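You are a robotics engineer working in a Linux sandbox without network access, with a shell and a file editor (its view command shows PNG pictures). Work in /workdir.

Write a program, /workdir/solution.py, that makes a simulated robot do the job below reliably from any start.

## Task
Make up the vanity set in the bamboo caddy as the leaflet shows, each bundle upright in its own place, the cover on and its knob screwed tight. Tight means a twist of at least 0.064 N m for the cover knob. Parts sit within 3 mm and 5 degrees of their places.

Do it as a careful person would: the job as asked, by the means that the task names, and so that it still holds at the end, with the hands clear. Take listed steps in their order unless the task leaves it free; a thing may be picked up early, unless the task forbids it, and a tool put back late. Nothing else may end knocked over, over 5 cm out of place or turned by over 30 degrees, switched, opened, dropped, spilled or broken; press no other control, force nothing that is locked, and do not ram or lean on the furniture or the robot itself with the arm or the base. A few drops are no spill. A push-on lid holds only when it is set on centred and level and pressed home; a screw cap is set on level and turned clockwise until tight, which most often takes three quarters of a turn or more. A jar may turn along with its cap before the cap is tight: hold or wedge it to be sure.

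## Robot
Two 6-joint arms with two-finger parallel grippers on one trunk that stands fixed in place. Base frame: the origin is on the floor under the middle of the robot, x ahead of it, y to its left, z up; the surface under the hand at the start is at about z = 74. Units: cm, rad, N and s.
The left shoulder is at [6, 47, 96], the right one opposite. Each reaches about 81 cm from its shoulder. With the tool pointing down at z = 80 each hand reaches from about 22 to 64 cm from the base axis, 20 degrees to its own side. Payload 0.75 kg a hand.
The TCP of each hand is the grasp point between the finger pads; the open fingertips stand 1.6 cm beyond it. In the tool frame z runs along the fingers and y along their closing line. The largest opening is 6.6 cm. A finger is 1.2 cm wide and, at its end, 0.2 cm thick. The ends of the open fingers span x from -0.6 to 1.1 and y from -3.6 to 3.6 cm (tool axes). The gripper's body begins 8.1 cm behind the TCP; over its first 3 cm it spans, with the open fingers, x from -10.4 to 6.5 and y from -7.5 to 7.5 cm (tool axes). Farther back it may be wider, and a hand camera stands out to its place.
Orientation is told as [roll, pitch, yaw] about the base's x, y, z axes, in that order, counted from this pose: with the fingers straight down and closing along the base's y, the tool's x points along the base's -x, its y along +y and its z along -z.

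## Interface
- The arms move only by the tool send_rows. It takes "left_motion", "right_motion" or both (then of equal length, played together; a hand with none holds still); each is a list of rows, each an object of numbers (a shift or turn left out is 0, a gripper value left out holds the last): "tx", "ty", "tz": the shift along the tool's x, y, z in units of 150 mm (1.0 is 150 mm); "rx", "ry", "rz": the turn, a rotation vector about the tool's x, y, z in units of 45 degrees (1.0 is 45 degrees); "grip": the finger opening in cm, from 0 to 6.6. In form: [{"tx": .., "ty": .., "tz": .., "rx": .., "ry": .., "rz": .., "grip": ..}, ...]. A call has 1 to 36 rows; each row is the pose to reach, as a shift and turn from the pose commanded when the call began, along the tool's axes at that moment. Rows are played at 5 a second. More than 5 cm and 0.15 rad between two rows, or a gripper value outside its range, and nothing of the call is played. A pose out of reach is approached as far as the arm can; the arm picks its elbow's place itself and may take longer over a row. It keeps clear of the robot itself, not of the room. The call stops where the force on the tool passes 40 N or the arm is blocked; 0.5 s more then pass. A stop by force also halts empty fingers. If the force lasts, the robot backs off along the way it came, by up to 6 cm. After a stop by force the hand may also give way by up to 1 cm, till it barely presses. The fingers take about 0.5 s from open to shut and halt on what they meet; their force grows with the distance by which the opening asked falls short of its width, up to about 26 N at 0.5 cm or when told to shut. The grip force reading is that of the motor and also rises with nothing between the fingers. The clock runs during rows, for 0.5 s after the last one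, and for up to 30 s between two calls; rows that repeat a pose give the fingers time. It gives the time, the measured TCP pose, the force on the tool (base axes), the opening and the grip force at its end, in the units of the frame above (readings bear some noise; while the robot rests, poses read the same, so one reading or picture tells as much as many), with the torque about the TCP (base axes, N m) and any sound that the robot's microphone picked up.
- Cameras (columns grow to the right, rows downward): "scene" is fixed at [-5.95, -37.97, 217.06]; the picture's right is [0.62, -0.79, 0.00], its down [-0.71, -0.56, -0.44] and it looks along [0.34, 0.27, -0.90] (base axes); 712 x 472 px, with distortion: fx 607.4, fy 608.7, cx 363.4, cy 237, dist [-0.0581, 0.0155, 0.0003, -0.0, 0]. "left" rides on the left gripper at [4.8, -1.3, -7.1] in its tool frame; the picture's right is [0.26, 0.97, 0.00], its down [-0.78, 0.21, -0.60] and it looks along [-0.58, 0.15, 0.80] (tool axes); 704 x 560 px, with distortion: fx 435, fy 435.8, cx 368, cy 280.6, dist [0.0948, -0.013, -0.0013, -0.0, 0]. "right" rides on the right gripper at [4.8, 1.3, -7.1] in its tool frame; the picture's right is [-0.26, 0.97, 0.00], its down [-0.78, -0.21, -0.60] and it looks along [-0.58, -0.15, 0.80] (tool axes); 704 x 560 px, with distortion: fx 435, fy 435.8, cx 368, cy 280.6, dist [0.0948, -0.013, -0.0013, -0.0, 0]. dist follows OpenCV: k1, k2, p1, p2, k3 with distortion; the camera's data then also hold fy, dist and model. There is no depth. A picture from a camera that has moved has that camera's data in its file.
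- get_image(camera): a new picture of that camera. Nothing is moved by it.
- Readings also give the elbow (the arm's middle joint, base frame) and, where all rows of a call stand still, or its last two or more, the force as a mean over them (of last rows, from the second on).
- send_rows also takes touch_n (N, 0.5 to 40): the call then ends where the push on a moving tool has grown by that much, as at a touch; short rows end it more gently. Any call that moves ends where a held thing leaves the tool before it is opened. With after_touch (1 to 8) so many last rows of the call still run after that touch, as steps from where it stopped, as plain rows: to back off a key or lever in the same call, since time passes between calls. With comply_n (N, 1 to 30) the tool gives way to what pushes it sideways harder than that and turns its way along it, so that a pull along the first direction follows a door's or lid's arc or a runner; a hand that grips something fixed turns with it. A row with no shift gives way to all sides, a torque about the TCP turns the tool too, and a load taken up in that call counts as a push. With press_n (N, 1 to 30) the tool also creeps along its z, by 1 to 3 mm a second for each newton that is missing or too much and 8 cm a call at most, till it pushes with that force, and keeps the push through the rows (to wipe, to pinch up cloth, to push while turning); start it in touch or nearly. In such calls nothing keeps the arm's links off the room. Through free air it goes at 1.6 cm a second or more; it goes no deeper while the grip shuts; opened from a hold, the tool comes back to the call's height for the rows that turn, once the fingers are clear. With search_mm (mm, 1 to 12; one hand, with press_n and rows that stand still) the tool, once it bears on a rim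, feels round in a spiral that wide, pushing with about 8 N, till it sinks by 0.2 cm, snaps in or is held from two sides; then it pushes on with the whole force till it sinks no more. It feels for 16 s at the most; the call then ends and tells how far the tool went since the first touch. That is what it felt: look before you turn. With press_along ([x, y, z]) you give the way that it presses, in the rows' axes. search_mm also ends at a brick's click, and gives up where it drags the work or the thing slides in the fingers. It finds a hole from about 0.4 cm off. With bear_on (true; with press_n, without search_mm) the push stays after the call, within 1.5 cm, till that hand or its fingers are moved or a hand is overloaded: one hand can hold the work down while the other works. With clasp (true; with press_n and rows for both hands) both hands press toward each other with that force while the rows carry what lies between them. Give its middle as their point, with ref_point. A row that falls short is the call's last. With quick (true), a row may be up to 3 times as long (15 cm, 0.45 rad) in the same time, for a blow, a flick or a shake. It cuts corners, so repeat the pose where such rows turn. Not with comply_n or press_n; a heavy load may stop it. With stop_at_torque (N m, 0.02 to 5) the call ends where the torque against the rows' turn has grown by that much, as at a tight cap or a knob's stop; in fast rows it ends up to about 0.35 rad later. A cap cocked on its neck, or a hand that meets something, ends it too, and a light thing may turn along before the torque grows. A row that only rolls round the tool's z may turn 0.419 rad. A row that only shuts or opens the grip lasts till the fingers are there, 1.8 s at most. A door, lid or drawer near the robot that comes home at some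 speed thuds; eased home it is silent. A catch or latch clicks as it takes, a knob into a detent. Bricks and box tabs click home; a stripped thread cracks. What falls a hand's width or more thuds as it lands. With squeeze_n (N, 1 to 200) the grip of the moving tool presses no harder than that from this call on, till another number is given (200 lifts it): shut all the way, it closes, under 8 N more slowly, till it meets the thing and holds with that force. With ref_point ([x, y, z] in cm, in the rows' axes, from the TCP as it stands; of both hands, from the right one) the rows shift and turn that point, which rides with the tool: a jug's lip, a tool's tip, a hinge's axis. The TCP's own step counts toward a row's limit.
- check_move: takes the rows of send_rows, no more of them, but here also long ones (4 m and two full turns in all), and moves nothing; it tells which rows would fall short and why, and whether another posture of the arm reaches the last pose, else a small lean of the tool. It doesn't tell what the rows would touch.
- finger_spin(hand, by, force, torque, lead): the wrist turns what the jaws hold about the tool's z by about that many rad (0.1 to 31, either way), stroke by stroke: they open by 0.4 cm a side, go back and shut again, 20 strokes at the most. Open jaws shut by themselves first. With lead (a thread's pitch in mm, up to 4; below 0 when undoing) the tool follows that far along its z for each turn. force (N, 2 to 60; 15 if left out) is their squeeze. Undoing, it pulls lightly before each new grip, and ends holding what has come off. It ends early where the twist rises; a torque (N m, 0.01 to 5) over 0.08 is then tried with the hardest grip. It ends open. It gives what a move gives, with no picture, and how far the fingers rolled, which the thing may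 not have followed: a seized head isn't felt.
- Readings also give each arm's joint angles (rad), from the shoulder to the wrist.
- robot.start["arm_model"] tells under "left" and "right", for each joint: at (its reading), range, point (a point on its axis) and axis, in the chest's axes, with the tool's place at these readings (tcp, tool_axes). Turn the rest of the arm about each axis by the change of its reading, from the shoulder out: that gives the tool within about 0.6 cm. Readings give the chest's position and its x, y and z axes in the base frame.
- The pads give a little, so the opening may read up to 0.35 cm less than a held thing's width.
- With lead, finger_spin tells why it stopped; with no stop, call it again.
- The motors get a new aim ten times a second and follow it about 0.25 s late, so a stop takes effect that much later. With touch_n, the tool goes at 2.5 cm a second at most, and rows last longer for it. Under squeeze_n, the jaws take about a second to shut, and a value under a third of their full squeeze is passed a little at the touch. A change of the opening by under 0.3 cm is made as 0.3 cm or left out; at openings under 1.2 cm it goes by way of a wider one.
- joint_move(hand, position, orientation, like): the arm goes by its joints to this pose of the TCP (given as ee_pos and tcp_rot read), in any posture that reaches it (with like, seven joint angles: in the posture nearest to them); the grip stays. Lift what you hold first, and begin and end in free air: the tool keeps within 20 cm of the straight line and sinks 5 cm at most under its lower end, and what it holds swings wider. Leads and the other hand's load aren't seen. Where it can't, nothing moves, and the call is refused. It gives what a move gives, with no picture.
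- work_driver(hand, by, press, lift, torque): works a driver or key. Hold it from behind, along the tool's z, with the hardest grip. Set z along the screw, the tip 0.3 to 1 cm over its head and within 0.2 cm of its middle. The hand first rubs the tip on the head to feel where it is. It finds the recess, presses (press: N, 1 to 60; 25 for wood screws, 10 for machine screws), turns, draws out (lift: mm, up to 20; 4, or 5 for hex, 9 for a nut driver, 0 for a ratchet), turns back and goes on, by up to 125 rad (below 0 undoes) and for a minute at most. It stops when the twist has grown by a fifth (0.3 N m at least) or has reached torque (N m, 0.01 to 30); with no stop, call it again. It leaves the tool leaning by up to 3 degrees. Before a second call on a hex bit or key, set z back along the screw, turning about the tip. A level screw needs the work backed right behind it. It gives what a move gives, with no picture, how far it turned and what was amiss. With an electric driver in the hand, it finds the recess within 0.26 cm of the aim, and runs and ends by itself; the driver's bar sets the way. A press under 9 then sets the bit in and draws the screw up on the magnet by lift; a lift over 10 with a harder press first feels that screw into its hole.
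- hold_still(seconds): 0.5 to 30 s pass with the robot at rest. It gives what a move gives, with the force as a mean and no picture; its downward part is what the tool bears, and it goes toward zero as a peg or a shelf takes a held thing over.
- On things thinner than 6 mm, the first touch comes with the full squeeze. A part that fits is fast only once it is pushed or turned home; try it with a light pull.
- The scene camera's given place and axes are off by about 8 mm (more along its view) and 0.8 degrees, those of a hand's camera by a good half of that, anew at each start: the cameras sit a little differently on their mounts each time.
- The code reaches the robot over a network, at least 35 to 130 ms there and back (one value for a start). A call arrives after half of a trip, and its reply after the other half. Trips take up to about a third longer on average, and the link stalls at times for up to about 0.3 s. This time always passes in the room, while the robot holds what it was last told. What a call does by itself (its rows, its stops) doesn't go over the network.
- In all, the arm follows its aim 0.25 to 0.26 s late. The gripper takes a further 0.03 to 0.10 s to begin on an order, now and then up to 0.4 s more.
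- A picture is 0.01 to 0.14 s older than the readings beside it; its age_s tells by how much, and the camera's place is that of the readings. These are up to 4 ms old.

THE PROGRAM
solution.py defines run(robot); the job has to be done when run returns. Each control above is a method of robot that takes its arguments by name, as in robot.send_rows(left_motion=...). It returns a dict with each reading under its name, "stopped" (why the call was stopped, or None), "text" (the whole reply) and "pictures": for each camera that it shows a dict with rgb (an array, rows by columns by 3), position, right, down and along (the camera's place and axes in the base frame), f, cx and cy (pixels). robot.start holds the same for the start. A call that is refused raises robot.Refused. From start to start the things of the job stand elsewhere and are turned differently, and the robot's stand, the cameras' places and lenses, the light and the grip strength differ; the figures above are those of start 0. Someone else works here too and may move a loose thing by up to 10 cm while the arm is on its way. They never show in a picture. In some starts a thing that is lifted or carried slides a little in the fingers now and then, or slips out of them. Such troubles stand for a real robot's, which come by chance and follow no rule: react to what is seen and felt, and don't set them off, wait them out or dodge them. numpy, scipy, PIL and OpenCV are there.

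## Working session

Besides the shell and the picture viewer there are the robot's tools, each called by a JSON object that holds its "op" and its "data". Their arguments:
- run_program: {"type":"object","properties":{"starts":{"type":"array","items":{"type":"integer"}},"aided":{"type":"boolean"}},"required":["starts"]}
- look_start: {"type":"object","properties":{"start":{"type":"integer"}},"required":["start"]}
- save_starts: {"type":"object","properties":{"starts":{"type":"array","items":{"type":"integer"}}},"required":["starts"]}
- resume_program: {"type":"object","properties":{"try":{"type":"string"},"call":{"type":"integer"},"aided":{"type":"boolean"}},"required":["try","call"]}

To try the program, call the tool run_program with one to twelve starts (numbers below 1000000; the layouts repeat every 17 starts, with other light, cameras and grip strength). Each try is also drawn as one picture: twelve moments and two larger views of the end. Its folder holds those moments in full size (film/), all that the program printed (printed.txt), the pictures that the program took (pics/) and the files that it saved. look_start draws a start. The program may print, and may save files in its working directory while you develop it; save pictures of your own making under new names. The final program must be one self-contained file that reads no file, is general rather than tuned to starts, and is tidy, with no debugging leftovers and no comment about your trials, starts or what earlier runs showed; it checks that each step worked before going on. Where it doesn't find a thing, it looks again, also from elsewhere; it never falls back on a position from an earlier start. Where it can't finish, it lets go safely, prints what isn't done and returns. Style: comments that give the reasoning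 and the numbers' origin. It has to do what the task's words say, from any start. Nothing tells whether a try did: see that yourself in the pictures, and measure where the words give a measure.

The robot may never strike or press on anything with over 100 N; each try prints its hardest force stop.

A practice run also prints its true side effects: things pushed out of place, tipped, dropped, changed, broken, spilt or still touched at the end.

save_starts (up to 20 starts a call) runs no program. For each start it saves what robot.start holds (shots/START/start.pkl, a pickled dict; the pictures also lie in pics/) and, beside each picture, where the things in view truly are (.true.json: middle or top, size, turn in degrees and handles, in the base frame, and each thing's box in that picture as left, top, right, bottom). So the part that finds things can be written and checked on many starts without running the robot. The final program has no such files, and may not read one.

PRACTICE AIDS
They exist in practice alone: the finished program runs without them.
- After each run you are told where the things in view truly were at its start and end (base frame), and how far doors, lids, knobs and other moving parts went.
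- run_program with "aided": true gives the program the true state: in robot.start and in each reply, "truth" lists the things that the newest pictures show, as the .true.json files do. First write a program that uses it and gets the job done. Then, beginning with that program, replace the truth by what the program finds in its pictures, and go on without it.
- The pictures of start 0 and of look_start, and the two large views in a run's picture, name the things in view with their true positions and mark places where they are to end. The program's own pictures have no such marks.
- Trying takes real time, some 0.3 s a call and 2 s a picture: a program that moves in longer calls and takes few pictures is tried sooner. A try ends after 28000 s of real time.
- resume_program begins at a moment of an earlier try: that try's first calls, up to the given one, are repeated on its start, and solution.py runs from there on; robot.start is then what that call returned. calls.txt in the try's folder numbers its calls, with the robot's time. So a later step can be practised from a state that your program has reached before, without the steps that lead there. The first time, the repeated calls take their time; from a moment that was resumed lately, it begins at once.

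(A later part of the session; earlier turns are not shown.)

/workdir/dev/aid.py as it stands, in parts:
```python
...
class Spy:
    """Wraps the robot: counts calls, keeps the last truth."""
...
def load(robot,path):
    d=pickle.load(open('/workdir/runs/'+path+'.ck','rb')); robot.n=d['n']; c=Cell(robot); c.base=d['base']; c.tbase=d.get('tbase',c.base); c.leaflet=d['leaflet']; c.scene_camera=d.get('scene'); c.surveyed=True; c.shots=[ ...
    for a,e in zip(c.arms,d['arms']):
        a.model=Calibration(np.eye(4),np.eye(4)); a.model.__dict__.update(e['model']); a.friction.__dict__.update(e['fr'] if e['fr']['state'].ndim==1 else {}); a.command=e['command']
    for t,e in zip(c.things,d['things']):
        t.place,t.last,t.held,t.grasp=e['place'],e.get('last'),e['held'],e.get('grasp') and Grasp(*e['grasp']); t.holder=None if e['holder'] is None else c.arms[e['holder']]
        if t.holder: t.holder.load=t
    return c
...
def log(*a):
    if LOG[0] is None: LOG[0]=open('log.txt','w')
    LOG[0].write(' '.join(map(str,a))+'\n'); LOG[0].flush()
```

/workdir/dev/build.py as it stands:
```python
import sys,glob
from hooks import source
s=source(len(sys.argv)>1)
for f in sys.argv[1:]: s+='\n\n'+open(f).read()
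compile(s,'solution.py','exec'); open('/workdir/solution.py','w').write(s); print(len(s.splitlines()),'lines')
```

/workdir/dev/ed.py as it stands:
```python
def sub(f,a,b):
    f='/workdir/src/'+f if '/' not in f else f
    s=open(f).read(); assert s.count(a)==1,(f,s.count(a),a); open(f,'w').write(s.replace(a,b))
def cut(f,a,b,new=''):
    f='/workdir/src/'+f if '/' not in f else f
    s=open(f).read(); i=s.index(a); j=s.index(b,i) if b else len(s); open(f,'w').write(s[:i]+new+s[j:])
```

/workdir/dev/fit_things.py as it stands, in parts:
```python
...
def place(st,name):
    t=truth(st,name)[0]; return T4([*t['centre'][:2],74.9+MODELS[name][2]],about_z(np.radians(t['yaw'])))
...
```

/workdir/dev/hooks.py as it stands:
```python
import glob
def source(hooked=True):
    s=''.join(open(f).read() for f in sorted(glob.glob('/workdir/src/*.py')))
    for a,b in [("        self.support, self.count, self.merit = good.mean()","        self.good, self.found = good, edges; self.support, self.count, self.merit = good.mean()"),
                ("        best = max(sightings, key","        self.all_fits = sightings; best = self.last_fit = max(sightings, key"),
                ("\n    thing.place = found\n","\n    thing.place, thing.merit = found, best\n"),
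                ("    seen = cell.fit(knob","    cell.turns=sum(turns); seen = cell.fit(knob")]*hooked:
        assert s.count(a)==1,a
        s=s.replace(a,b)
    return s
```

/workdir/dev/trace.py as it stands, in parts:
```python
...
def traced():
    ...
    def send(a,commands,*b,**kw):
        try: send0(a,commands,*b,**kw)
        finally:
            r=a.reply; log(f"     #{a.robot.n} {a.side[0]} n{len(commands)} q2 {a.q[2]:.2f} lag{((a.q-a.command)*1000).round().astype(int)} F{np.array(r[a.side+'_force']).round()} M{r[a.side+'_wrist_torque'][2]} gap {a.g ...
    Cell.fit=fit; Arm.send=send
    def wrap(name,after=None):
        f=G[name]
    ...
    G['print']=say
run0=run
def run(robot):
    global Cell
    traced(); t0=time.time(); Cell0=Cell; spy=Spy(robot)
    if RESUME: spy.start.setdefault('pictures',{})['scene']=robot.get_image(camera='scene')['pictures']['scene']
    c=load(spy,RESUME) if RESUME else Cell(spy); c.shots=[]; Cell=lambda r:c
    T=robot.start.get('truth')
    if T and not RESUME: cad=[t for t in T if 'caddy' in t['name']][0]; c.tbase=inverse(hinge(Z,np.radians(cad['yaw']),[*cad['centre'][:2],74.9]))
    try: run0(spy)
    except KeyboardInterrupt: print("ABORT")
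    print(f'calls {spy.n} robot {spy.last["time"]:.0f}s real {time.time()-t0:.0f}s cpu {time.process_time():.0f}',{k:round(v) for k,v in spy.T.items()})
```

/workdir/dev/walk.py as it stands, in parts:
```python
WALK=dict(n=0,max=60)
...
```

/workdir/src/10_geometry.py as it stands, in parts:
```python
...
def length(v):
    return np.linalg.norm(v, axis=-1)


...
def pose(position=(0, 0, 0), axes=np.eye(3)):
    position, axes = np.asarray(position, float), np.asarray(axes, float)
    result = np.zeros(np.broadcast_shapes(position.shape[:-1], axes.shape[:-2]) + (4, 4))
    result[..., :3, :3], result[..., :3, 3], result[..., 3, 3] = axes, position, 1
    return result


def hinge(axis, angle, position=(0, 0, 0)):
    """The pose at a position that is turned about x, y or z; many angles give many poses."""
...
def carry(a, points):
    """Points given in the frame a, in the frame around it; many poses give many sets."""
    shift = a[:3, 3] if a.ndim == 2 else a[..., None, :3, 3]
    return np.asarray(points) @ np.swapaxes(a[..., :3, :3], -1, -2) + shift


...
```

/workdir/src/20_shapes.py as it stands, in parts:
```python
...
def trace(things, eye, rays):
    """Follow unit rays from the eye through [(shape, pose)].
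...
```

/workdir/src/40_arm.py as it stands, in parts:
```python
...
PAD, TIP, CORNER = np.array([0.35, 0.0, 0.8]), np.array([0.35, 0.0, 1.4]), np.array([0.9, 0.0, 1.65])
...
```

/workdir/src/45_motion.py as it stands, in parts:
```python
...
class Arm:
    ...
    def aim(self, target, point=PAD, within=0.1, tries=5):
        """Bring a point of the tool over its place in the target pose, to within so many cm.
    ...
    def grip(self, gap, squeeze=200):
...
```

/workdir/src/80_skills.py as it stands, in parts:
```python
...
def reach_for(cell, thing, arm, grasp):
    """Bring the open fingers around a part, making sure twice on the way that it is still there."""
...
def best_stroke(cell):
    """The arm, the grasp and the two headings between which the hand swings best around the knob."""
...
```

```bash
cd /workdir; grep ' R ' runs/034_start52/log.txt | head -5 | cut -c1-250; grep -v ' R ' runs/034_start52/log.txt | sed 's/ \+/ /g; s/\[ /[/g; s/ \]/]/g; s/lag\[.*gap/gap/' | cut -c1-200 | paste - - | head -70
```

```text
       R divid[50.5, -0.2, 78.8] divid[51.1, 4.8, 78.8] pink [51.5, 7.3, 79.2] blue [50.8, 2.4, 78.9] black[50.2, -2.6, 79.2] clear[50.8, 2.3, 81.5] cover[50.8, 2.3, 85.8] bambo[50.8, 2.3, 76.9] vanit[51.9, 2.2, 75.2] []
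       R divid[50.5, -0.2, 78.8] divid[51.1, 4.8, 78.8] pink [51.5, 7.3, 79.2] blue [50.8, 2.4, 78.9] black[50.2, -2.6, 79.2] clear[50.8, 2.3, 81.5] cover[50.8, 2.3, 85.8] bambo[50.8, 2.3, 76.9] vanit[51.9, 2.2, 75.2] vanit[85.4, -8.9, 87.3] []
       R divid[50.5, -0.2, 78.8] divid[51.1, 4.8, 78.8] pink [51.5, 7.3, 79.2] blue [50.8, 2.4, 78.9] black[50.2, -2.6, 79.2] clear[50.8, 2.3, 81.5] cover[50.8, 2.3, 85.8] bambo[50.8, 2.3, 76.9] vanit[51.9, 2.2, 75.2] vanit[85.4, -8.9, 87.3] []
       R divid[50.5, -0.2, 78.8] divid[51.1, 4.8, 78.8] pink [51.5, 7.3, 79.2] blue [50.8, 2.4, 78.9] black[50.2, -2.6, 79.2] clear[50.8, 2.3, 81.5] cover[50.8, 2.3, 85.8] bambo[50.8, 2.3, 76.9] vanit[51.9, 2.2, 75.2] vanit[85.4, -8.9, 87.3] []
       R divid[50.5, -0.2, 78.8] divid[51.1, 4.8, 78.8] pink [51.5, 7.3, 79.2] blue [50.8, 2.4, 78.9] black[50.2, -2.6, 79.2] clear[50.8, 2.3, 81.5] cover[50.8, 2.3, 85.8] bambo[50.8, 2.3, 76.9] vanit[51.9, 2.2, 75.2] vanit[85.4, -8.9, 87.3] []
== advance #380 t710	== screw_knob #380 t710
== best_stroke #380 t710	 -> left lean 30 span 100
 W cad[0.01 -0.1 2.]t0y-96.0 pin[-5.04 0.07 4.3]t0y31.0 blu[-0.09 -0.11 4.]t180y101.0 bla[4.95 -0.18 4.3]t0y-61.0 cle[0.01 -0.1 6.6]t0y84.0 kno[0.01 -0.1 10.9]t0y99.0	 #381 r n20 q2 2.11 gap 4.56 [46.45 -18.54 27.02] 
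 W cad[0.01 -0.1 2.]t0y-96.0 pin[-5.04 0.07 4.3]t0y31.0 blu[-0.09 -0.11 4.]t180y101.0 bla[4.95 -0.18 4.3]t0y-61.0 cle[0.01 -0.1 6.6]t0y84.0 kno[0.01 -0.1 10.9]t0y99.0	 #382 l n30 q2 0.88 gap 4.60 [0.79 -3.84 17.97] 
v001 #383 knob ok0 B0.7 T172/0.91 d0.05/0 [0.07 -0.03 10.94] tilt(-0.1,0.3) yaw -79.7 | true [0.01 -0.1 10.9] tilt 0 yaw 195	 W cad[0.01 -0.1 2.]t0y-96.0 pin[-5.04 0.07 4.3]t0y31.0 blu[-0.09 -0.11 4.]t180y101.0 bla[4.95 -0.18 4.3]t0y-61.0 cle[0.01 -0.1 6.6]t0y84.0 kno[0.01 -0.1 10.9]t0y99.0
 #384 l n8 q2 0.85 gap 4.60 [0.64 -2.19 15.37] 	v002 #385 knob ok0 B0.9 T185/0.85 d0.03/0 [0.05 -0.05 10.93] tilt(-0.2,0.4) yaw -79.7 | true [0.01 -0.1 10.9] tilt 0 yaw 195
 W cad[0.01 -0.1 2.]t0y-96.0 pin[-5.04 0.07 4.3]t0y31.0 blu[-0.09 -0.11 4.]t180y101.0 bla[4.95 -0.18 4.3]t0y-61.0 cle[0.01 -0.1 6.6]t0y84.0 kno[0.01 -0.1 10.9]t0y99.0	 #386 l n6 q2 0.85 gap 4.60 [0.38 -1.7 14.14] 
 W cad[0.01 -0.1 2.]t0y-96.0 pin[-5.04 0.07 4.3]t0y31.0 blu[-0.09 -0.11 4.]t180y101.0 bla[4.95 -0.18 4.3]t0y-61.0 cle[0.01 -0.1 6.6]t0y84.0 kno[0.01 -0.1 10.9]t0y99.0	 #387 l n9 q2 0.80 gap 4.60 [0.19 -0.08 11.36] 
 W cad[0.01 -0.1 2.]t0y-96.0 pin[-5.04 0.07 4.3]t0y31.0 blu[-0.09 -0.11 4.]t180y101.0 bla[4.95 -0.18 4.3]t0y-61.0 cle[0.01 -0.1 6.6]t0y84.0 kno[0.01 -0.1 10.9]t0y99.0	 #388 l n3 q2 0.82 gap 4.60 [0.06 -0.05 11.17] 
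 W cad[0.01 -0.1 2.]t0y-96.0 pin[-5.04 0.07 4.3]t0y31.0 blu[-0.09 -0.11 4.]t180y101.0 bla[4.95 -0.18 4.3]t0y-61.0 cle[-0.09 -0.11 6.6]t0y84.0 kno[-0.09 -0.11 10.9]t0y99.0	 #389 l n3 q2 0.83 gap 2.70 [-0.04 -0.04 11.21] 
 W cad[0.01 -0.1 2.]t0y-96.0 pin[-5.04 0.07 4.3]t0y31.0 blu[-0.09 -0.11 4.]t180y101.0 bla[4.95 -0.18 4.3]t0y-61.0 cle[-0.09 -0.11 6.6]t0y84.0 kno[-0.09 -0.11 10.9]t0y99.0	 #390 l n2 q2 0.83 gap 2.70 [-0.04 -0.04 11.21] 
 W cad[0.01 -0.1 2.]t0y-96.0 pin[-5.04 0.07 4.3]t0y31.0 blu[-0.09 -0.11 4.]t180y101.0 bla[4.95 -0.18 4.3]t0y-61.0 cle[-0.09 -0.11 6.6]t0y83.0 kno[-0.09 -0.11 10.9]t0y1.0	 #391 l n21 q2 0.80 gap 2.66 [0.02 -0.11 11.18] 
 W cad[0.01 -0.1 2.]t0y-96.0 pin[-5.04 0.07 4.3]t0y31.0 blu[-0.09 -0.11 4.]t180y101.0 bla[4.95 -0.18 4.3]t0y-61.0 cle[-0.09 -0.11 6.6]t0y83.0 kno[-0.09 -0.11 10.9]t0y1.0	 #392 l n1 q2 0.80 gap 2.66 [0.02 -0.11 11.18] 
 W cad[0.01 -0.1 2.]t0y-96.0 pin[-5.04 0.07 4.3]t0y31.0 blu[-0.09 -0.11 4.]t180y101.0 bla[4.95 -0.18 4.3]t0y-61.0 cle[-0.09 -0.11 6.6]t0y83.0 kno[-0.09 -0.11 10.9]t0y1.0	 #393 l n3 q2 0.79 gap 3.57 [-0.02 -0.13 11.21] 
 W cad[0.01 -0.1 2.]t0y-96.0 pin[-5.04 0.07 4.3]t0y31.0 blu[-0.09 -0.11 4.]t180y101.0 bla[4.95 -0.18 4.3]t0y-61.0 cle[-0.09 -0.11 6.6]t0y83.0 kno[-0.09 -0.11 10.9]t0y1.0	 #394 l n20 q2 0.83 gap 3.57 [-0.08 0.03 11.41] 
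 W cad[0.01 -0.1 2.]t0y-96.0 pin[-5.04 0.07 4.3]t0y31.0 blu[-0.09 -0.11 4.]t180y101.0 bla[4.95 -0.18 4.3]t0y-61.0 cle[0.01 -0.1 6.6]t0y84.0 kno[0.01 -0.1 10.9]t0y1.0	 #395 l n3 q2 0.82 gap 2.70 [0.02 -0.01 11.3] 
 W cad[0.01 -0.1 2.]t0y-96.0 pin[-5.04 0.07 4.3]t0y31.0 blu[-0.09 -0.11 4.]t180y101.0 bla[4.95 -0.18 4.3]t0y-61.0 cle[0.01 -0.1 6.6]t0y84.0 kno[0.01 -0.1 10.9]t0y1.0	 #396 l n2 q2 0.82 gap 2.70 [0.02 -0.01 11.3] 
 W cad[0.01 -0.1 2.]t0y-96.0 pin[-5.04 0.07 4.3]t0y31.0 blu[-0.09 -0.11 4.]t180y101.0 bla[4.95 -0.18 4.3]t0y-61.0 cle[-0.09 -0.11 6.6]t0y83.0 kno[-0.1 -0.01 10.9]t0y-99.0	 #397 l n21 q2 0.79 gap 2.70 [0.1 -0.05 11.28] 
 W cad[0.01 -0.1 2.]t0y-96.0 pin[-5.04 0.07 4.3]t0y31.0 blu[-0.09 -0.11 4.]t180y101.0 bla[4.95 -0.18 4.3]t0y-61.0 cle[-0.09 -0.11 6.6]t0y83.0 kno[-0.1 -0.01 10.9]t0y-99.0	 #398 l n1 q2 0.79 gap 2.70 [0.1 -0.05 11.28] 
 W cad[0.01 -0.1 2.]t0y-96.0 pin[-5.04 0.07 4.3]t0y31.0 blu[-0.09 -0.11 4.]t180y101.0 bla[4.95 -0.18 4.3]t0y-61.0 cle[-0.09 -0.11 6.6]t0y83.0 kno[-0.09 -0.11 10.9]t0y-99.0	 #399 l n3 q2 0.79 gap 3.61 [0.11 0.01 11.28] 
 W cad[0.01 -0.1 2.]t0y-96.0 pin[-5.04 0.07 4.3]t0y31.0 blu[-0.09 -0.11 4.]t180y101.0 bla[4.95 -0.18 4.3]t0y-61.0 cle[-0.09 -0.11 6.6]t0y83.0 kno[-0.09 -0.11 10.9]t0y-99.0	 #400 l n20 q2 0.82 gap 3.61 [0.04 -0.04 11.34] 
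 W cad[0.01 -0.1 2.]t0y-96.0 pin[-5.04 0.07 4.3]t0y31.0 blu[-0.09 -0.11 4.]t180y101.0 bla[4.95 -0.18 4.3]t0y-61.0 cle[0.01 -0.1 6.6]t0y83.0 kno[0.01 -0.1 10.9]t0y-99.0	 #401 l n3 q2 0.82 gap 2.62 [0.03 -0.04 11.31] 
 W cad[0.01 -0.1 2.]t0y-96.0 pin[-5.04 0.07 4.3]t0y31.0 blu[-0.09 -0.11 4.]t180y101.0 bla[4.95 -0.18 4.3]t0y-61.0 cle[0.01 -0.1 6.6]t0y83.0 kno[0.01 -0.1 10.9]t0y-99.0	 #402 l n2 q2 0.82 gap 2.62 [0.03 -0.04 11.31] 
 W cad[0. 0. 2.]t0y-97.0 pin[-5.05 0.17 4.3]t0y31.0 blu[-0.1 -0.01 4.]t180y101.0 bla[5.05 -0.17 4.3]t0y-61.0 cle[0. 0. 6.6]t0y83.0 kno[0. 0. 10.8]t0y161.0	 #403 l n21 q2 0.79 gap 2.62 [0.02 0.04 11.31] 
 W cad[0. 0. 2.]t0y-97.0 pin[-5.05 0.17 4.3]t0y30.0 blu[-0.1 -0.01 4.]t180y101.0 bla[5.05 -0.17 4.3]t0y-61.0 cle[0. 0. 6.6]t0y83.0 kno[0. 0. 10.8]t0y161.0	 #404 l n1 q2 0.79 gap 2.62 [0.02 0.01 11.31] 
 W cad[0. 0. 2.]t0y-97.0 pin[-5.05 0.17 4.3]t0y31.0 blu[-0.1 -0.01 4.]t180y101.0 bla[5.05 -0.17 4.3]t0y-61.0 cle[0. 0. 6.6]t0y83.0 kno[0. 0. 10.8]t0y161.0	 #405 l n3 q2 0.79 gap 3.65 [0. 0.09 11.35] 
 W cad[0. 0. 2.]t0y-97.0 pin[-5.05 0.17 4.3]t0y31.0 blu[-0.1 -0.01 4.]t180y101.0 bla[5.05 -0.17 4.3]t0y-61.0 cle[0. 0. 6.6]t0y83.0 kno[0. 0. 10.8]t0y161.0	 #406 l n20 q2 0.82 gap 3.65 [0.06 0. 11.27] 
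 W cad[0. 0. 2.]t0y-97.0 pin[-4.95 0.18 4.3]t0y31.0 blu[0. 0. 4.]t180y101.0 bla[5.05 -0.17 4.3]t0y-61.0 cle[0.1 0.01 6.6]t0y83.0 kno[0.1 0.01 10.8]t0y161.0	 #407 l n3 q2 0.81 gap 2.70 [0.09 0.04 11.12] 
 W cad[0. 0. 2.]t0y-97.0 pin[-4.95 0.18 4.3]t0y31.0 blu[0. 0. 4.]t180y101.0 bla[5.05 -0.17 4.3]t0y-61.0 cle[0.1 0.01 6.6]t0y83.0 kno[0.1 0.01 10.8]t0y161.0	 #408 l n2 q2 0.81 gap 2.70 [0.09 0.04 11.12] 
 W cad[0. 0. 2.]t0y-97.0 pin[-4.95 0.18 4.3]t0y30.0 blu[0. 0. 4.]t180y101.0 bla[5.05 -0.17 4.3]t0y-61.0 cle[0. 0. 6.6]t0y83.0 kno[0. 0. 10.8]t0y62.0	 #409 l n21 q2 0.79 gap 2.70 [0. 0.02 11.22] 
 W cad[0. 0. 2.]t0y-97.0 pin[-4.95 0.18 4.3]t0y30.0 blu[0. 0. 4.]t180y101.0 bla[5.05 -0.17 4.3]t0y-61.0 cle[0. 0. 6.6]t0y83.0 kno[0. 0. 10.8]t0y62.0	 #410 l n1 q2 0.79 gap 2.70 [-0. -0.01 11.22] 
 W cad[0. 0. 2.]t0y-97.0 pin[-4.95 0.18 4.3]t0y30.0 blu[0. 0. 4.]t180y101.0 bla[5.05 -0.17 4.3]t0y-61.0 cle[0. 0. 6.6]t0y83.0 kno[0. 0. 10.8]t0y62.0	 #411 l n3 q2 0.79 gap 3.57 [0.02 0.06 11.31] 
 W cad[0. 0. 2.]t0y-97.0 pin[-4.95 0.18 4.3]t0y30.0 blu[0. 0. 4.]t180y101.0 bla[5.05 -0.17 4.3]t0y-61.0 cle[0. 0. 6.6]t0y83.0 kno[0. 0. 10.8]t0y62.0	 #412 l n20 q2 0.82 gap 3.57 [0.06 -0.05 11.3] 
 W cad[0. 0. 2.]t0y-97.0 pin[-4.95 0.18 4.3]t0y30.0 blu[0. 0. 4.]t180y101.0 bla[5.05 -0.17 4.3]t0y-61.0 cle[0.1 0.01 6.6]t0y83.0 kno[0.1 0.01 10.8]t0y62.0	 #413 l n3 q2 0.82 gap 2.70 [0.1 0.06 11.33] 
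 W cad[0. 0. 2.]t0y-97.0 pin[-4.95 0.18 4.3]t0y30.0 blu[0. 0. 4.]t180y101.0 bla[5.05 -0.17 4.3]t0y-61.0 cle[0.1 0.01 6.6]t0y83.0 kno[0.1 0.01 10.8]t0y62.0	 #414 l n2 q2 0.82 gap 2.70 [0.1 0.06 11.33] 
 W cad[0. 0. 2.]t0y-97.0 pin[-4.95 0.18 4.3]t0y30.0 blu[0. 0. 4.]t180y101.0 bla[5.05 -0.17 4.3]t0y-61.0 cle[0.1 0.01 6.6]t0y83.0 kno[0.1 0.01 10.8]t0y-37.0	 #415 l n21 q2 0.79 gap 2.70 [0.1 0.02 11.36] 
 W cad[0. 0. 2.]t0y-97.0 pin[-4.95 0.18 4.3]t0y30.0 blu[0. 0. 4.]t180y101.0 bla[5.05 -0.17 4.3]t0y-61.0 cle[0. 0. 6.6]t0y83.0 kno[0. 0. 10.8]t0y-37.0	 #416 l n1 q2 0.78 gap 2.70 [0.08 0.04 11.37] 
 W cad[0. 0. 2.]t0y-97.0 pin[-4.95 0.18 4.3]t0y30.0 blu[0. 0. 4.]t180y101.0 bla[5.05 -0.17 4.3]t0y-61.0 cle[0. 0. 6.6]t0y83.0 kno[0. 0. 10.8]t0y-37.0	 #417 l n3 q2 0.78 gap 3.61 [0.05 0.1 11.36] 
 W cad[0. 0. 2.]t0y-97.0 pin[-4.95 0.18 4.3]t0y30.0 blu[0. 0. 4.]t180y101.0 bla[5.05 -0.17 4.3]t0y-61.0 cle[0. 0. 6.6]t0y83.0 kno[0. 0. 10.8]t0y-37.0	 #418 l n20 q2 0.83 gap 3.61 [0.01 -0.05 11.22] 
 W cad[0. 0. 2.]t0y-97.0 pin[-4.95 0.18 4.3]t0y30.0 blu[0. 0. 4.]t180y101.0 bla[5.05 -0.17 4.3]t0y-61.0 cle[0. 0. 6.6]t0y84.0 kno[0. 0. 10.8]t0y-37.0	 #419 l n3 q2 0.83 gap 2.66 [-0.01 -0.11 11.17] 
 W cad[0. 0. 2.]t0y-97.0 pin[-4.95 0.18 4.3]t0y30.0 blu[0. 0. 4.]t180y101.0 bla[5.05 -0.17 4.3]t0y-61.0 cle[0. 0. 6.6]t0y84.0 kno[0. 0. 10.8]t0y-37.0	 #420 l n2 q2 0.83 gap 2.66 [-0.01 -0.11 11.17] 
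 W cad[0. 0. 2.]t0y-97.0 pin[-4.95 0.18 4.3]t0y30.0 blu[0. 0. 4.]t180y101.0 bla[5.05 -0.17 4.3]t0y-61.0 cle[0.1 0.01 6.6]t0y83.0 kno[0.09 0.11 10.8]t0y-138.0	 #421 l n21 q2 0.79 gap 2.66 [0.02 0.05 11.18] 
 W cad[0. 0. 2.]t0y-97.0 pin[-4.95 0.18 4.3]t0y30.0 blu[0. 0. 4.]t180y101.0 bla[5.05 -0.17 4.3]t0y-61.0 cle[0.1 0.01 6.6]t1y83.0 kno[0.09 0.11 10.8]t1y-138.0	 #422 l n1 q2 0.78 gap 2.66 [0.06 0.1 11.23] 
 W cad[0. 0. 2.]t0y-97.0 pin[-4.95 0.18 4.3]t0y30.0 blu[0. 0. 4.]t180y101.0 bla[5.05 -0.17 4.3]t0y-61.0 cle[0.1 0.01 6.6]t0y83.0 kno[0.1 0.01 10.7]t0y-138.0	 #423 l n3 q2 0.78 gap 3.65 [0.03 0.12 11.09] 
 W cad[0. 0. 2.]t0y-97.0 pin[-4.95 0.18 4.3]t0y30.0 blu[0. 0. 4.]t180y101.0 bla[5.05 -0.17 4.3]t0y-61.0 cle[0.1 0.01 6.6]t0y83.0 kno[0.1 0.01 10.7]t0y-138.0	 #424 l n20 q2 0.83 gap 3.65 [0.05 -0.06 11.19] 
 W cad[0. 0. 2.]t0y-97.0 pin[-4.95 0.18 4.3]t0y30.0 blu[0. 0. 4.]t180y101.0 bla[5.05 -0.17 4.3]t0y-61.0 cle[0.1 0.01 6.6]t0y83.0 kno[0.1 0.01 10.7]t0y-138.0	 #425 l n3 q2 0.82 gap 2.66 [0.08 0.06 11.24] 
 W cad[0.1 0.01 2.]t0y-97.0 pin[-4.95 0.18 4.3]t0y30.0 blu[0. 0. 4.]t180y101.0 bla[5.05 -0.17 4.3]t0y-61.0 cle[0.1 0.01 6.6]t0y83.0 kno[0.1 0.01 10.7]t0y-138.0	 #426 l n2 q2 0.82 gap 2.66 [0.08 0.06 11.24] 
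 W cad[0.1 0.01 2.]t0y-97.0 pin[-4.95 0.18 4.3]t0y30.0 blu[0. 0. 4.]t180y101.0 bla[5.05 -0.17 4.3]t0y-61.0 cle[0.1 0.01 6.6]t0y83.0 kno[0.1 0.01 10.7]t0y123.0	 #427 l n21 q2 0.80 gap 2.66 [0.06 0.02 11.14] 
 W cad[0.1 0.01 2.]t0y-97.0 pin[-4.95 0.18 4.3]t0y30.0 blu[0. 0. 4.]t180y101.0 bla[5.05 -0.17 4.3]t0y-61.0 cle[0.1 0.01 6.6]t0y83.0 kno[0.1 0.01 10.7]t0y123.0	 #428 l n1 q2 0.79 gap 2.66 [0.03 0.07 11.11] 
 W cad[0.1 0.01 2.]t0y-97.0 pin[-4.95 0.18 4.3]t0y30.0 blu[0. 0. 4.]t180y101.0 bla[5.05 -0.17 4.3]t0y-61.0 cle[-0.01 0.1 6.6]t0y83.0 kno[-0.01 0.1 10.7]t0y123.0	 #429 l n3 q2 0.78 gap 3.65 [0.12 0.22 11.32] 
 W cad[0.1 0.01 2.]t0y-97.0 pin[-4.95 0.18 4.3]t0y30.0 blu[0. 0. 4.]t180y101.0 bla[5.05 -0.17 4.3]t0y-61.0 cle[-0.01 0.1 6.6]t0y83.0 kno[-0.01 0.1 10.7]t0y123.0	 #430 l n20 q2 0.83 gap 3.65 [0.04 -0.05 11.2] 
 W cad[0.1 0.01 2.]t0y-97.0 pin[-4.95 0.18 4.3]t0y30.0 blu[0. 0. 4.]t180y101.0 bla[5.05 -0.17 4.3]t0y-61.0 cle[0.1 0.01 6.6]t0y83.0 kno[0.1 0.01 10.7]t0y123.0	 #431 l n3 q2 0.83 gap 2.70 [0.07 -0.03 11.2] 
 W cad[0.1 0.01 2.]t0y-97.0 pin[-4.95 0.18 4.3]t0y30.0 blu[0. 0. 4.]t180y101.0 bla[5.05 -0.17 4.3]t0y-61.0 cle[0.09 0.11 6.6]t0y83.0 kno[0.1 0.01 10.7]t0y123.0	 #432 l n2 q2 0.83 gap 2.70 [0.07 -0.03 11.2] 
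 W cad[0.1 0.01 2.]t0y-97.0 pin[-4.95 0.18 4.3]t0y30.0 blu[0. 0. 4.]t180y101.0 bla[5.05 -0.17 4.3]t0y-61.0 cle[0.1 0.01 6.6]t0y83.0 kno[0.1 0.01 10.7]t0y24.0	 #433 l n21 q2 0.80 gap 2.70 [-0.09 0.09 11.14] 
 W cad[0.1 0.01 2.]t0y-97.0 pin[-4.95 0.18 4.3]t0y30.0 blu[0. 0. 4.]t180y101.0 bla[5.05 -0.17 4.3]t0y-61.0 cle[0.09 0.11 6.6]t0y83.0 kno[0.09 0.11 10.7]t0y24.0	 #434 l n1 q2 0.80 gap 2.70 [-0.09 0.15 11.16] 
 W cad[0.1 0.01 2.]t0y-97.0 pin[-4.95 0.18 4.3]t0y30.0 blu[0. 0. 4.]t180y101.0 bla[5.05 -0.17 4.3]t0y-61.0 cle[0.09 0.11 6.6]t0y83.0 kno[0.09 0.11 10.7]t0y24.0	 #435 l n3 q2 0.80 gap 3.61 [-0.1 0.16 11.16] 
 W cad[0.1 0.01 2.]t0y-97.0 pin[-4.95 0.18 4.3]t0y30.0 blu[0. 0. 4.]t180y101.0 bla[5.05 -0.17 4.3]t0y-61.0 cle[0.09 0.11 6.6]t0y83.0 kno[0.09 0.11 10.7]t0y24.0	 #436 l n20 q2 0.82 gap 3.61 [0.04 0.03 11.06] 
 W cad[0.1 0.01 2.]t0y-97.0 pin[-4.95 0.18 4.3]t0y31.0 blu[0. 0. 4.]t180y101.0 bla[5.05 -0.17 4.3]t0y-61.0 cle[0.09 0.11 6.6]t0y83.0 kno[0.09 0.11 10.7]t0y21.0	 #437 l n3 q2 0.82 gap 2.66 [0.09 0.08 10.89] 
 W cad[0.1 0.01 2.]t0y-97.0 pin[-4.95 0.18 4.3]t0y31.0 blu[0. 0. 4.]t180y101.0 bla[5.05 -0.17 4.3]t0y-61.0 cle[0.09 0.11 6.6]t0y83.0 kno[0.09 0.11 10.7]t0y21.0	 #438 l n2 q2 0.82 gap 2.66 [0.15 0.09 10.95] 
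 W cad[0.1 0.01 2.]t0y-97.0 pin[-5.05 0.17 4.3]t0y31.0 blu[-0.1 -0.01 4.]t180y101.0 bla[5.05 -0.17 4.3]t0y-62.0 cle[0. 0. 6.7]t0y83.0 kno[0. 0. 10.7]t0y-80.0	 #439 l n21 q2 0.79 gap 2.66 [0.03 -0.07 10.82] 
 W cad[0.1 0.01 2.]t0y-97.0 pin[-5.05 0.17 4.3]t0y31.0 blu[-0.1 -0.01 4.]t180y101.0 bla[5.05 -0.17 4.3]t0y-62.0 cle[0. 0. 6.6]t0y83.0 kno[0. 0. 10.7]t0y-80.0	 #440 l n1 q2 0.79 gap 2.66 [0.02 -0.02 10.87] 
 W cad[0.1 0.01 2.]t0y-97.0 pin[-5.05 0.17 4.3]t0y31.0 blu[-0.1 -0.01 4.]t180y101.0 bla[5.05 -0.17 4.3]t0y-62.0 cle[0. 0. 6.6]t0y83.0 kno[0. 0. 10.7]t0y-80.0	 #441 l n3 q2 0.79 gap 3.65 [-0.03 -0. 10.78] 
 W cad[0.1 0.01 2.]t0y-97.0 pin[-5.05 0.17 4.3]t0y31.0 blu[-0.1 -0.01 4.]t180y101.0 bla[5.05 -0.17 4.3]t0y-62.0 cle[0. 0. 6.6]t0y83.0 kno[0. 0. 10.7]t0y-80.0	 #442 l n20 q2 0.82 gap 3.65 [0.16 -0.03 11.07] 
 W cad[0. 0. 2.]t0y-97.0 pin[-5.16 0.26 4.4]t1y29.0 blu[-0.1 -0.01 4.1]t180y100.0 bla[4.97 -0.38 4.4]t2y-62.0 cle[0.01 -0.1 6.6]t0y83.0 kno[0.11 -0.09 10.7]t0y-77.0	 #443 l n3 q2 0.82 gap 2.70 [0.05 0.03 10.99] 
!! ABORT	!! calls 443 robot 874s real 432s cpu 3 {'send_rows': 373, 'get_image': 2}
```

```bash
cd /workdir; cat > dev/e10.py <<'EOF'
def wl(c,a):
    T=a.reply['truth']; g=lambda nm:[t for t in T if nm in t['name']][0]
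    P=lambda nm:(10*carry(c.tbase,g(nm)['centre'])).round().astype(int)
    return ' '.join(f"{nm[:3]}{P(nm)[0]-x},{P(nm)[1]}"+f"/{int(g(nm)['yaw'])}"+'^'*min(g(nm)['tilt'],180-g(nm)['tilt']) for nm,x in (('caddy',0),('pink',-50),('blue',0),('black',50),('knob',0)))
def run(robot):
    spy=Spy(robot); spy.start.setdefault('pictures',{})['scene']=robot.get_image(camera='scene')['pictures']['scene']
    c=load(spy,'032_start52/at380'); r=c.arms[1]
    for sq,g0,g1 in ((12,6.6,0),(7,6.6,0),(4,6.6,0),(2,6.6,0),(1,6.6,0),(2,3.6,2.4),(2,2.4,6.6)):
        r.grip(g0); t=r.reply['time']; r.send([r.command],g1,squeeze_n=sq); s=f"{r.reply['time']-t:.2f}s {r.gap}"
        for k in range(2): r.send([r.command]); s+=f" {r.reply['time']-t:.2f}s {r.gap}"
        print(sq,g0,g1,s)
    r.grip(4.0); s=''
    for g in (3.9,3.8,3.7,3.6,3.5,3.6,3.7,3.8): r.send([r.command],g); s+=f' {g}:{r.gap}'
    print(s)
    knob=c.knob; arm,grasp,low,high=best_stroke(c)
    knob.place=hinge(Z,high,knob.place[:3,3]); reach_for(c,knob,arm,grasp)
    H=hinge(Z,high,(0,0,knob.place[2,3]))@grasp.tool
    arm.grip(3.6)
    for sq in (2,12):
        for k in range(6):
            arm.aim(H@pose((0,0.22*(-1)**k,0)),within=0.1); p=carry(arm.tool,PAD)
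            arm.grip(0,sq); s=wl(c,arm); p2=carry(arm.tool,PAD)
            arm.grip(3.6); print(sq,p[:2],p2[:2],s,'|',wl(c,arm))
EOF
python3 dev/build.py dev/aid.py dev/e10.py
```

```text
2390 lines
```

{"op": "resume_program", "data": {"try": "032_start52", "call": 380, "aided": true}}

```text
start 52: the program ran to its end; ended at 865 s after 109 calls; force stops 0; side effects: none; picture: runs/035_start52/film.png
truly, at the start (base frame, cm): divider middle [54.2, -13.2, 78.5], turned -96.0 degrees; divider middle [53.5, -19.1, 78.5], turned -96.0 degrees; pink swab bundle middle [44.3, 18.2, 78.6], turned 120.0 degrees; blue banded pad stack middle [74.1, 18.7, 75.8], turned 85.0 degrees; black swab bundle middle [37.9, 10.5, 78.6], turned -63.0 degrees; clear cover middle [65.0, -7.1, 78.3], turned 89.0 degrees; cover knob middle [39.9, -15.6, 76.2], turned 145.0 degrees; bamboo caddy middle [50.9, 2.3, 76.9], turned -96.0 degrees; vanity set kitting board middle [51.9, 2.2, 75.2], turned -96.0 degrees
truly, at the end (base frame, cm): divider middle [50.6, -0.2, 78.8], turned -96.0 degrees; divider middle [51.2, 4.7, 78.8], turned -96.0 degrees; pink swab bundle middle [51.6, 7.2, 79.2], turned 31.0 degrees; blue banded pad stack middle [50.9, 2.3, 78.9], turned 101.0 degrees; black swab bundle middle [50.2, -2.7, 79.2], turned -61.0 degrees; clear cover middle [51.0, 2.2, 81.5], turned 84.0 degrees; cover knob middle [51.0, 2.2, 85.8], turned 101.0 degrees; bamboo caddy middle [50.9, 2.2, 76.9], turned -96.0 degrees; vanity set kitting board middle [51.9, 2.2, 75.2], turned -96.0 degrees; vanity set leaflet middle [85.4, -8.9, 87.3], turned -100.0 degrees
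12 6.6 0 3.60s 0.0 4.30s 0.0 5.10s 0.0
7 6.6 0 4.50s 0.08 5.30s 0.08 6.10s 0.08
4 6.6 0 4.70s 0.0 5.50s 0.0 6.30s 0.0
2 6.6 0 4.50s 0.08 5.30s 0.08 6.10s 0.08
1 6.6 0 4.60s 0.0 5.40s 0.0 6.10s 0.0
2 3.6 2.4 1.20s 2.39 2.00s 2.39 2.80s 2.39
2 2.4 6.6 1.00s 6.61 1.80s 6.61 2.60s 6.61
 3.9:3.99 3.8:3.69 3.7:3.69 3.6:3.69 3.5:3.38 3.6:3.69 3.7:3.69 3.8:3.69
2 [-0.16 -0.07] [-0.14 -0.01] cad0,-1/-96 pin0,1/31 blu-1,0/101 bla-1,-2/-61 kno-1,-1/99 | cad0,-1/-96 pin0,1/31 blu-1,0/101 bla-1,-2/-61 kno-1,-1/99
2 [0.18 0.11] [0.12 0.13] cad1,0/-96 pin1,2/31 blu0,0/101 bla0,-2/-61 kno1,-1/99 | cad1,0/-96 pin1,2/31 blu0,0/101 bla0,-2/-61 kno1,-1/99
2 [-0.17 -0.02] [-0.05 -0.01] cad0,0/-96 pin0,2/31 blu-1,0/101 bla-1,-2/-61 kno-1,-1/99 | cad0,0/-96 pin0,2/31 blu-1,0/101 bla-1,-2/-61 kno-1,-1/99
2 [0.27 0.14] [0.19 0.06] cad1,0/-96 pin1,2/31 blu0,0/101 bla0,-2/-61 kno1,0/99 | cad1,0/-96 pin1,2/31 blu0,0/101 bla0,-2/-61 kno1,0/99
2 [-0.18 -0.03] [-0.05 -0.15] cad0,0/-96 pin0,2/31 blu-1,0/101 bla-1,-2/-61 kno-1,-1/99 | cad0,0/-96 pin0,2/31 blu-1,0/101 bla-1,-2/-61 kno-1,-1/99
2 [0.21 0.03] [0.18 0.04] cad1,0/-96 pin1,2/31 blu0,0/101 bla0,-2/-61 kno1,0/100 | cad1,0/-96 pin1,2/31 blu0,0/101 bla0,-2/-61 kno1,0/100
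12 [-0.16 -0.04] [-0.13 -0.04] cad-1,0/-96 pin0,2/31 blu-2,0/101 bla-2,-2/-61 kno-1,-1/100 | cad-1,0/-96 pin0,2/31 blu-2,0/101 bla-2,-2/-61 kno-1,-1/100
12 [ 0.27 -0.02] [0.13 0.1 ] cad1,0/-96 pin1,2/31 blu0,0/101 bla0,-2/-61 kno2,0/100 | cad1,0/-96 pin1,2/31 blu0,0/101 bla0,-2/-61 kno1,0/100
12 [-0.2   0.01] [-0.14 -0.01] cad-1,0/-96 pin0,2/31 blu-2,0/101 bla-2,-2/-61 kno-2,-1/100 | cad-1,0/-96 pin0,2/31 blu-2,0/101 bla-2,-2/-61 kno-1,-1/100
12 [0.16 0.07] [0.08 0.28] cad1,0/-96 pin1,2/31 blu0,0/101 bla-1,-2/-61 kno1,0/100 | cad1,0/-96 pin1,2/31 blu0,0/101 bla-1,-2/-61 kno1,0/100
12 [-0.21 -0.11] [-0.06 -0.09] cad-1,0/-96 pin0,2/31 blu-2,0/101 bla-2,-2/-61 kno-1,0/101 | cad-1,0/-96 pin0,2/31 blu-2,0/101 bla-2,-2/-61 kno-1,0/101
12 [0.21 0.06] [0.12 0.15] cad1,0/-96 pin1,2/31 blu0,0/101 bla0,-2/-61 kno1,1/101 | cad1,0/-96 pin1,2/31 blu0,0/101 bla0,-2/-61 kno1,1/101
```

```bash
cd /workdir; PYTHONPATH=dev python3 - <<'EOF'
from ed import *
sub('dev/trace.py',"r['stopped'] or '')\n","r['stopped'] or '')\n            walk(a)\n")
sub('dev/trace.py',"run0=run\n",'''CELL=[None]; WALK={}
def walk(a):
    c=CELL[0]; T=a.reply.get('truth') or []
    g=lambda nm:([t for t in T if nm in t['name']]+[None])[0]
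    cad=g('caddy')
    if not cad or not hasattr(c,'tbase'): return
    out=[]; moved=False
    for t,nm in zip(c.bundles,('pink','blue','black')):
        u=g(nm)
        if not u: continue
        p=10*(carry(c.tbase,u['centre'])-carry(c.tbase,cad['centre'])-t.goal[:3,3])[:2]; tilt=min(u['tilt'],180-u['tilt'])
        if length(p)>9 or t.holder: WALK.pop(nm,None); continue
        o=WALK.setdefault(nm,(p,u['yaw']))
        if length(p-o[0])>1.3 or abs(u['yaw']-o[1])>2 or tilt>cad['tilt']+0.5: moved=True; WALK[nm]=(p,u['yaw'])
        out.append(f"{nm[:3]} {p[0]:.0f},{p[1]:.0f}/{u['yaw']:.0f}"+'^'*int(min(tilt,5)))
    if moved or cad['tilt']>0.5: log(f'WALK #{a.robot.n} cad{cad["tilt"]} z{cad["centre"][2]}',*out,'cover',g('clear') and (g('clear')['centre'][2],g('clear')['tilt']))
    WALK['last']=out
run0=run
''')
sub('dev/trace.py',"c.shots=[]; Cell=lambda r:c","c.shots=[]; Cell=lambda r:c; CELL[0]=c")
sub('dev/trace.py',"    print(f'calls","    print(WALK.get('last'))\n    print(f'calls")
EOF
python3 dev/build.py dev/aid.py dev/trace.py
```

```text
2436 lines
```

{"op": "resume_program", "data": {"try": "032_start52", "call": 380, "aided": true}}

```text
start 52: the program ran to its end; ended at 1451 s after 322 calls; force stops 0; side effects: none; picture: runs/036_start52/film.png
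truly, at the start (base frame, cm): divider middle [54.2, -13.2, 78.5], turned -96.0 degrees; divider middle [53.5, -19.1, 78.5], turned -96.0 degrees; pink swab bundle middle [44.3, 18.2, 78.6], turned 120.0 degrees; blue banded pad stack middle [74.1, 18.7, 75.8], turned 85.0 degrees; black swab bundle middle [37.9, 10.5, 78.6], turned -63.0 degrees; clear cover middle [65.0, -7.1, 78.3], turned 89.0 degrees; cover knob middle [39.9, -15.6, 76.2], turned 145.0 degrees; bamboo caddy middle [50.9, 2.3, 76.9], turned -96.0 degrees; vanity set kitting board middle [51.9, 2.2, 75.2], turned -96.0 degrees
truly, at the end (base frame, cm): divider middle [50.6, -0.2, 78.8], turned -97.0 degrees; divider middle [51.1, 4.8, 78.8], turned -96.0 degrees; pink swab bundle middle [51.8, 7.3, 79.2], turned 27.0 degrees; blue banded pad stack middle [50.9, 2.3, 78.9], turned 93.0 degrees; black swab bundle middle [50.4, -2.8, 79.2], turned -70.0 degrees; clear cover middle [50.9, 2.4, 81.5], turned 83.0 degrees; cover knob middle [50.9, 2.4, 85.2], turned 99.0 degrees
the knob has not come tight
The vanity set is made up.
['pin -1,4/27', 'blu 0,0/93', 'bla 1,0/-70']
calls 701 robot 1451s real 1753s cpu 4 {'send_rows': 1743, 'get_image': 6}
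```

```bash
cd /workdir; grep -B2 WALK runs/036_start52/log.txt | sed 's/ \+/ /g; s/\[ /[/g; s/ \]/]/g' | cut -c1-150 | head -70
```

```text
 #402 l n2 q2 0.82 lag[9 4 -11 -2 9 11] F[-3. 6. 1.] M-0.04 gap 2.70 [-0.01 0.09 11.52] 
 #403 l n21 q2 0.80 lag[-6 -1 4 3 0 -2] F[-6. 3. 0.] M0.05 gap 2.70 [0.09 -0.12 11.3] 
WALK #403 cad0 z76.9 pin -1,4/27 blu 1,0/93 bla 2,0/-70 cover (81.5, 0)
--
 #412 l n20 q2 0.82 lag[6 7 -13 -3 12 14] F[-4. 5. -0.] M-0.05 gap 3.65 [0.14 -0.08 11.25] 
 #413 l n3 q2 0.81 lag[6 10 -23 -4 21 13] F[-2. 4. 1.] M0.05 gap 2.70 [0.14 -0.05 11.37] 
WALK #413 cad0 z76.9 pin 0,5/27 blu 1,1/93 bla 2,1/-70 cover (81.5, 0)
--
 #418 l n20 q2 0.83 lag[8 1 -7 -6 11 16] F[-5. 6. 1.] M-0.07 gap 3.57 [-0.02 -0.05 11.36] 
 #419 l n3 q2 0.83 lag[7 5 -9 -1 6 6] F[-1. 1. 4.] M0.03 gap 2.70 [0.07 0.04 11.25] 
WALK #419 cad0 z76.9 pin -1,4/27 blu 0,0/93 bla 1,0/-70 cover (81.5, 0)
 #420 l n2 q2 0.83 lag[7 5 -9 -1 6 6] F[-2. 2. 4.] M0.01 gap 2.70 [0.07 0.04 11.25] 
 #421 l n21 q2 0.79 lag[-4 4 -10 4 9 -5] F[-8. 5. 0.] M0.09 gap 2.70 [0.02 0.09 11.32] 
WALK #421 cad0 z76.9 pin -1,4/27 blu -0,1/93 bla 1,0/-70 cover (81.5, 0)
--
 #492 l n2 q2 0.83 lag[9 6 -11 -5 9 12] F[-4. 6. 0.] M-0.05 gap 2.70 [0.03 0.01 10.86] 
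 #493 l n21 q2 0.80 lag[-2 5 -8 3 9 -1] F[-7. 4. -0.] M0.06 gap 2.70 [-0.01 -0.03 10.84] 
WALK #493 cad0 z76.9 pin -1,4/27 blu 1,0/93 bla 2,0/-70 cover (81.5, 0)
--
 #504 l n2 q2 0.82 lag[9 10 -19 -7 18 11] F[-5. 6. 1.] M-0.01 gap 2.62 [0.06 -0.03 10.82] 
 #505 l n21 q2 0.81 lag[-2 0 2 4 3 -10] F[-6. 4. 0.] M0.04 gap 2.62 [-0.08 -0.02 10.79] 
WALK #505 cad0 z76.9 pin -2,4/27 blu -0,1/93 bla 1,0/-70 cover (81.5, 0)
--
 #523 l n21 q2 0.81 lag[-4 0 0 6 -1 -11] F[-7. 4. 0.] M0.14 gap 2.66 [0.07 0.03 10.81] 
 #524 l n1 q2 0.81 lag[-1 12 -12 2 13 0] F[-4. 2. 1.] M-0.05 gap 2.66 [0.07 0.01 10.75] 
WALK #524 cad0 z76.9 pin -1,4/27 blu 1,0/93 bla 2,0/-70 cover (81.5, 0)
--
 #532 l n20 q2 0.83 lag[10 3 -9 -3 10 11] F[-4. 7. -0.] M-0.05 gap 3.65 [0.02 0.07 10.87] 
 #533 l n3 q2 0.83 lag[9 5 -12 -3 10 10] F[-4. 6. 1.] M-0.11 gap 2.70 [0.11 0.06 10.85] 
WALK #533 cad0 z76.9 pin -1,4/27 blu -0,1/93 bla 1,0/-70 cover (81.5, 0)
--
 #617 l n2 q2 0.82 lag[2 7 -24 1 14 1] F[-2. 3. 0.] M-0.06 gap 2.70 [0.07 0.05 10.82] 
 #618 l n21 q2 1.16 lag[0 0 0 0 0 0] F[0. -0. -0.] M-0.06 gap 2.66 [-0.06 0.23 10.89] stopped in row 11 (left hand): the torque grew by the amount ask
WALK #618 cad0 z76.9 pin -1,5/27 blu -0,1/93 bla 1,1/-70 cover (81.5, 0)
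--
 #637 l n3 q2 0.83 lag[-8 0 -9 4 10 -7] F[-0. -1. 3.] M0.06 gap 2.70 [0.08 0.11 10.79] 
 #638 l n2 q2 0.83 lag[-8 0 -9 4 10 -7] F[1. -2. 2.] M0.1 gap 2.70 [0.08 0.11 10.79] 
WALK #638 cad0 z76.9 pin -1,5/27 blu -0,1/93 bla 2,0/-70 cover (81.5, 0)
--
 #663 l n21 q2 0.81 lag[-13 -9 13 0 -7 -8] F[-6. 5. 0.] M0.16 gap 2.66 [0.13 0.02 10.76] 
 #664 l n1 q2 0.81 lag[-8 3 -5 2 2 -8] F[2. -1. 5.] M0.01 gap 2.66 [0.15 0.27 10.83] 
WALK #664 cad1 z76.9 pin -1,5/27^ blu 1,1/93^ bla 2,1/-70^ cover (81.5, 1)
```

```bash
cd /workdir; f(){ sed 's/ \+/ /g; s/\[ /[/g; s/ \]/]/g' | cut -c1-170; }; grep -E '#(39[4-9]|40[0-5]) ' runs/036_start52/log.txt | f; grep -E 'n2[01] .*gap 2|stopped|^v|!!' runs/036_start52/log.txt | f | awk '{printf "%s ", $1; for(i=1;i<=NF;i++) if ($i ~ /^M/ || $i=="stopped" || $i=="yaw") printf "%s%s ", $i, ($i=="yaw"?$(i+1):""); printf "| "}'; grep 'stopped' runs/036_start52/log.txt | cut -c100-400
```

```text
 #394 l n3 q2 0.83 lag[-3 30 -14 -5 9 5] F[2. -2. -0.] M-0.04 gap 2.70 [-0.09 -0.07 11.19] 
 #395 l n2 q2 0.83 lag[-3 30 -14 -5 9 5] F[2. -3. -0.] M-0.04 gap 2.70 [-0.09 -0.07 11.19] 
 #396 l n21 q2 0.80 lag[-6 4 0 7 3 -11] F[-7. 5. -0.] M0.08 gap 2.66 [-0.02 -0.07 11.2] 
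 #397 l n1 q2 0.80 lag[-3 11 -11 1 10 -1] F[-3. 2. 0.] M-0.02 gap 2.66 [-0.02 -0.07 11.2] 
 #398 l n3 q2 0.80 lag[-3 11 -11 3 10 -1] F[-4. 3. -1.] M-0.04 gap 3.65 [-0.05 -0.06 11.18] 
 #399 l n20 q2 0.83 lag[10 2 -6 -7 6 17] F[-6. 7. 0.] M-0.05 gap 3.65 [-0.06 0.08 11.5] 
 #400 l n3 q2 0.82 lag[11 4 -9 -7 7 18] F[-5. 6. 1.] M-0.07 gap 3.65 [-0.05 0.1 11.41] 
 #401 l n3 q2 0.82 lag[9 4 -11 -2 9 11] F[-4. 7. 0.] M-0.05 gap 2.70 [-0.01 0.09 11.52] 
 #402 l n2 q2 0.82 lag[9 4 -11 -2 9 11] F[-3. 6. 1.] M-0.04 gap 2.70 [-0.01 0.09 11.52] 
 #403 l n21 q2 0.80 lag[-6 -1 4 3 0 -2] F[-6. 3. 0.] M0.05 gap 2.70 [0.09 -0.12 11.3] 
WALK #403 cad0 z76.9 pin -1,4/27 blu 1,0/93 bla 2,0/-70 cover (81.5, 0)
 #404 l n1 q2 0.80 lag[-1 11 -13 1 10 -2] F[-5. 4. 1.] M0.02 gap 2.70 [0.11 -0.09 11.31] 
 #405 l n3 q2 0.80 lag[-1 11 -15 1 7 -2] F[1. 0. 0.] M-0.01 gap 3.61 [0.15 0.01 11.39] 
v001 yaw-79.7 yaw195 | v002 yaw-79.5 yaw195 | #396 M0.08 | #403 M0.05 | #409 M0.08 | #415 M0.04 | #421 M0.09 | #427 M0.05 | #433 M0.06 | #439 M0.11 | #445 M0.08 | #451 M0.09 | #457 M0.04 | #463 M0.07 | #469 M0.08 | #475 M0.06 | #481 M0.03 | #487 M0.04 | #493 M0.06 | #499 M0.04 | #505 M0.04 | #511 M0.04 | #517 M0.08 | #523 M0.14 | #529 M0.13 | #535 M-0.06 stopped | #552 M0.16 | #558 M0.15 | #564 M0.14 | #570 M0.03 | #576 M0.14 | #582 M0.15 | v003 yaw-79.4 yaw194 | !! | v004 yaw-79.7 yaw194 | v005 yaw-79.6 yaw194 | #597 M-0.07 stopped | #612 M0.11 | #618 M-0.06 stopped | #632 M0.14 | #639 M0.14 | #645 M0.15 | #651 M0.11 | #657 M0.15 | #663 M0.16 | #669 M-0.04 stopped | #683 M0.13 | #689 M-0.04 stopped | #696 M0.0 stopped | v006 yaw-79.3 yaw195 | !! | !! | !! |  in row 5 (left hand): the torque grew by the amount asked; the commanded pose is now the measured one
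 in row 5 (left hand): the torque grew by the amount asked; the commanded pose is now the measured one
 in row 11 (left hand): the torque grew by the amount asked; the commanded pose is now the measured one
 in row 5 (left hand): the torque grew by the amount asked; the commanded pose is now the measured one
 in row 5 (left hand): the torque grew by the amount asked; the commanded pose is now the measured one
n row 6 (left hand): the torque grew by the amount asked; the commanded pose is now the measured one
```

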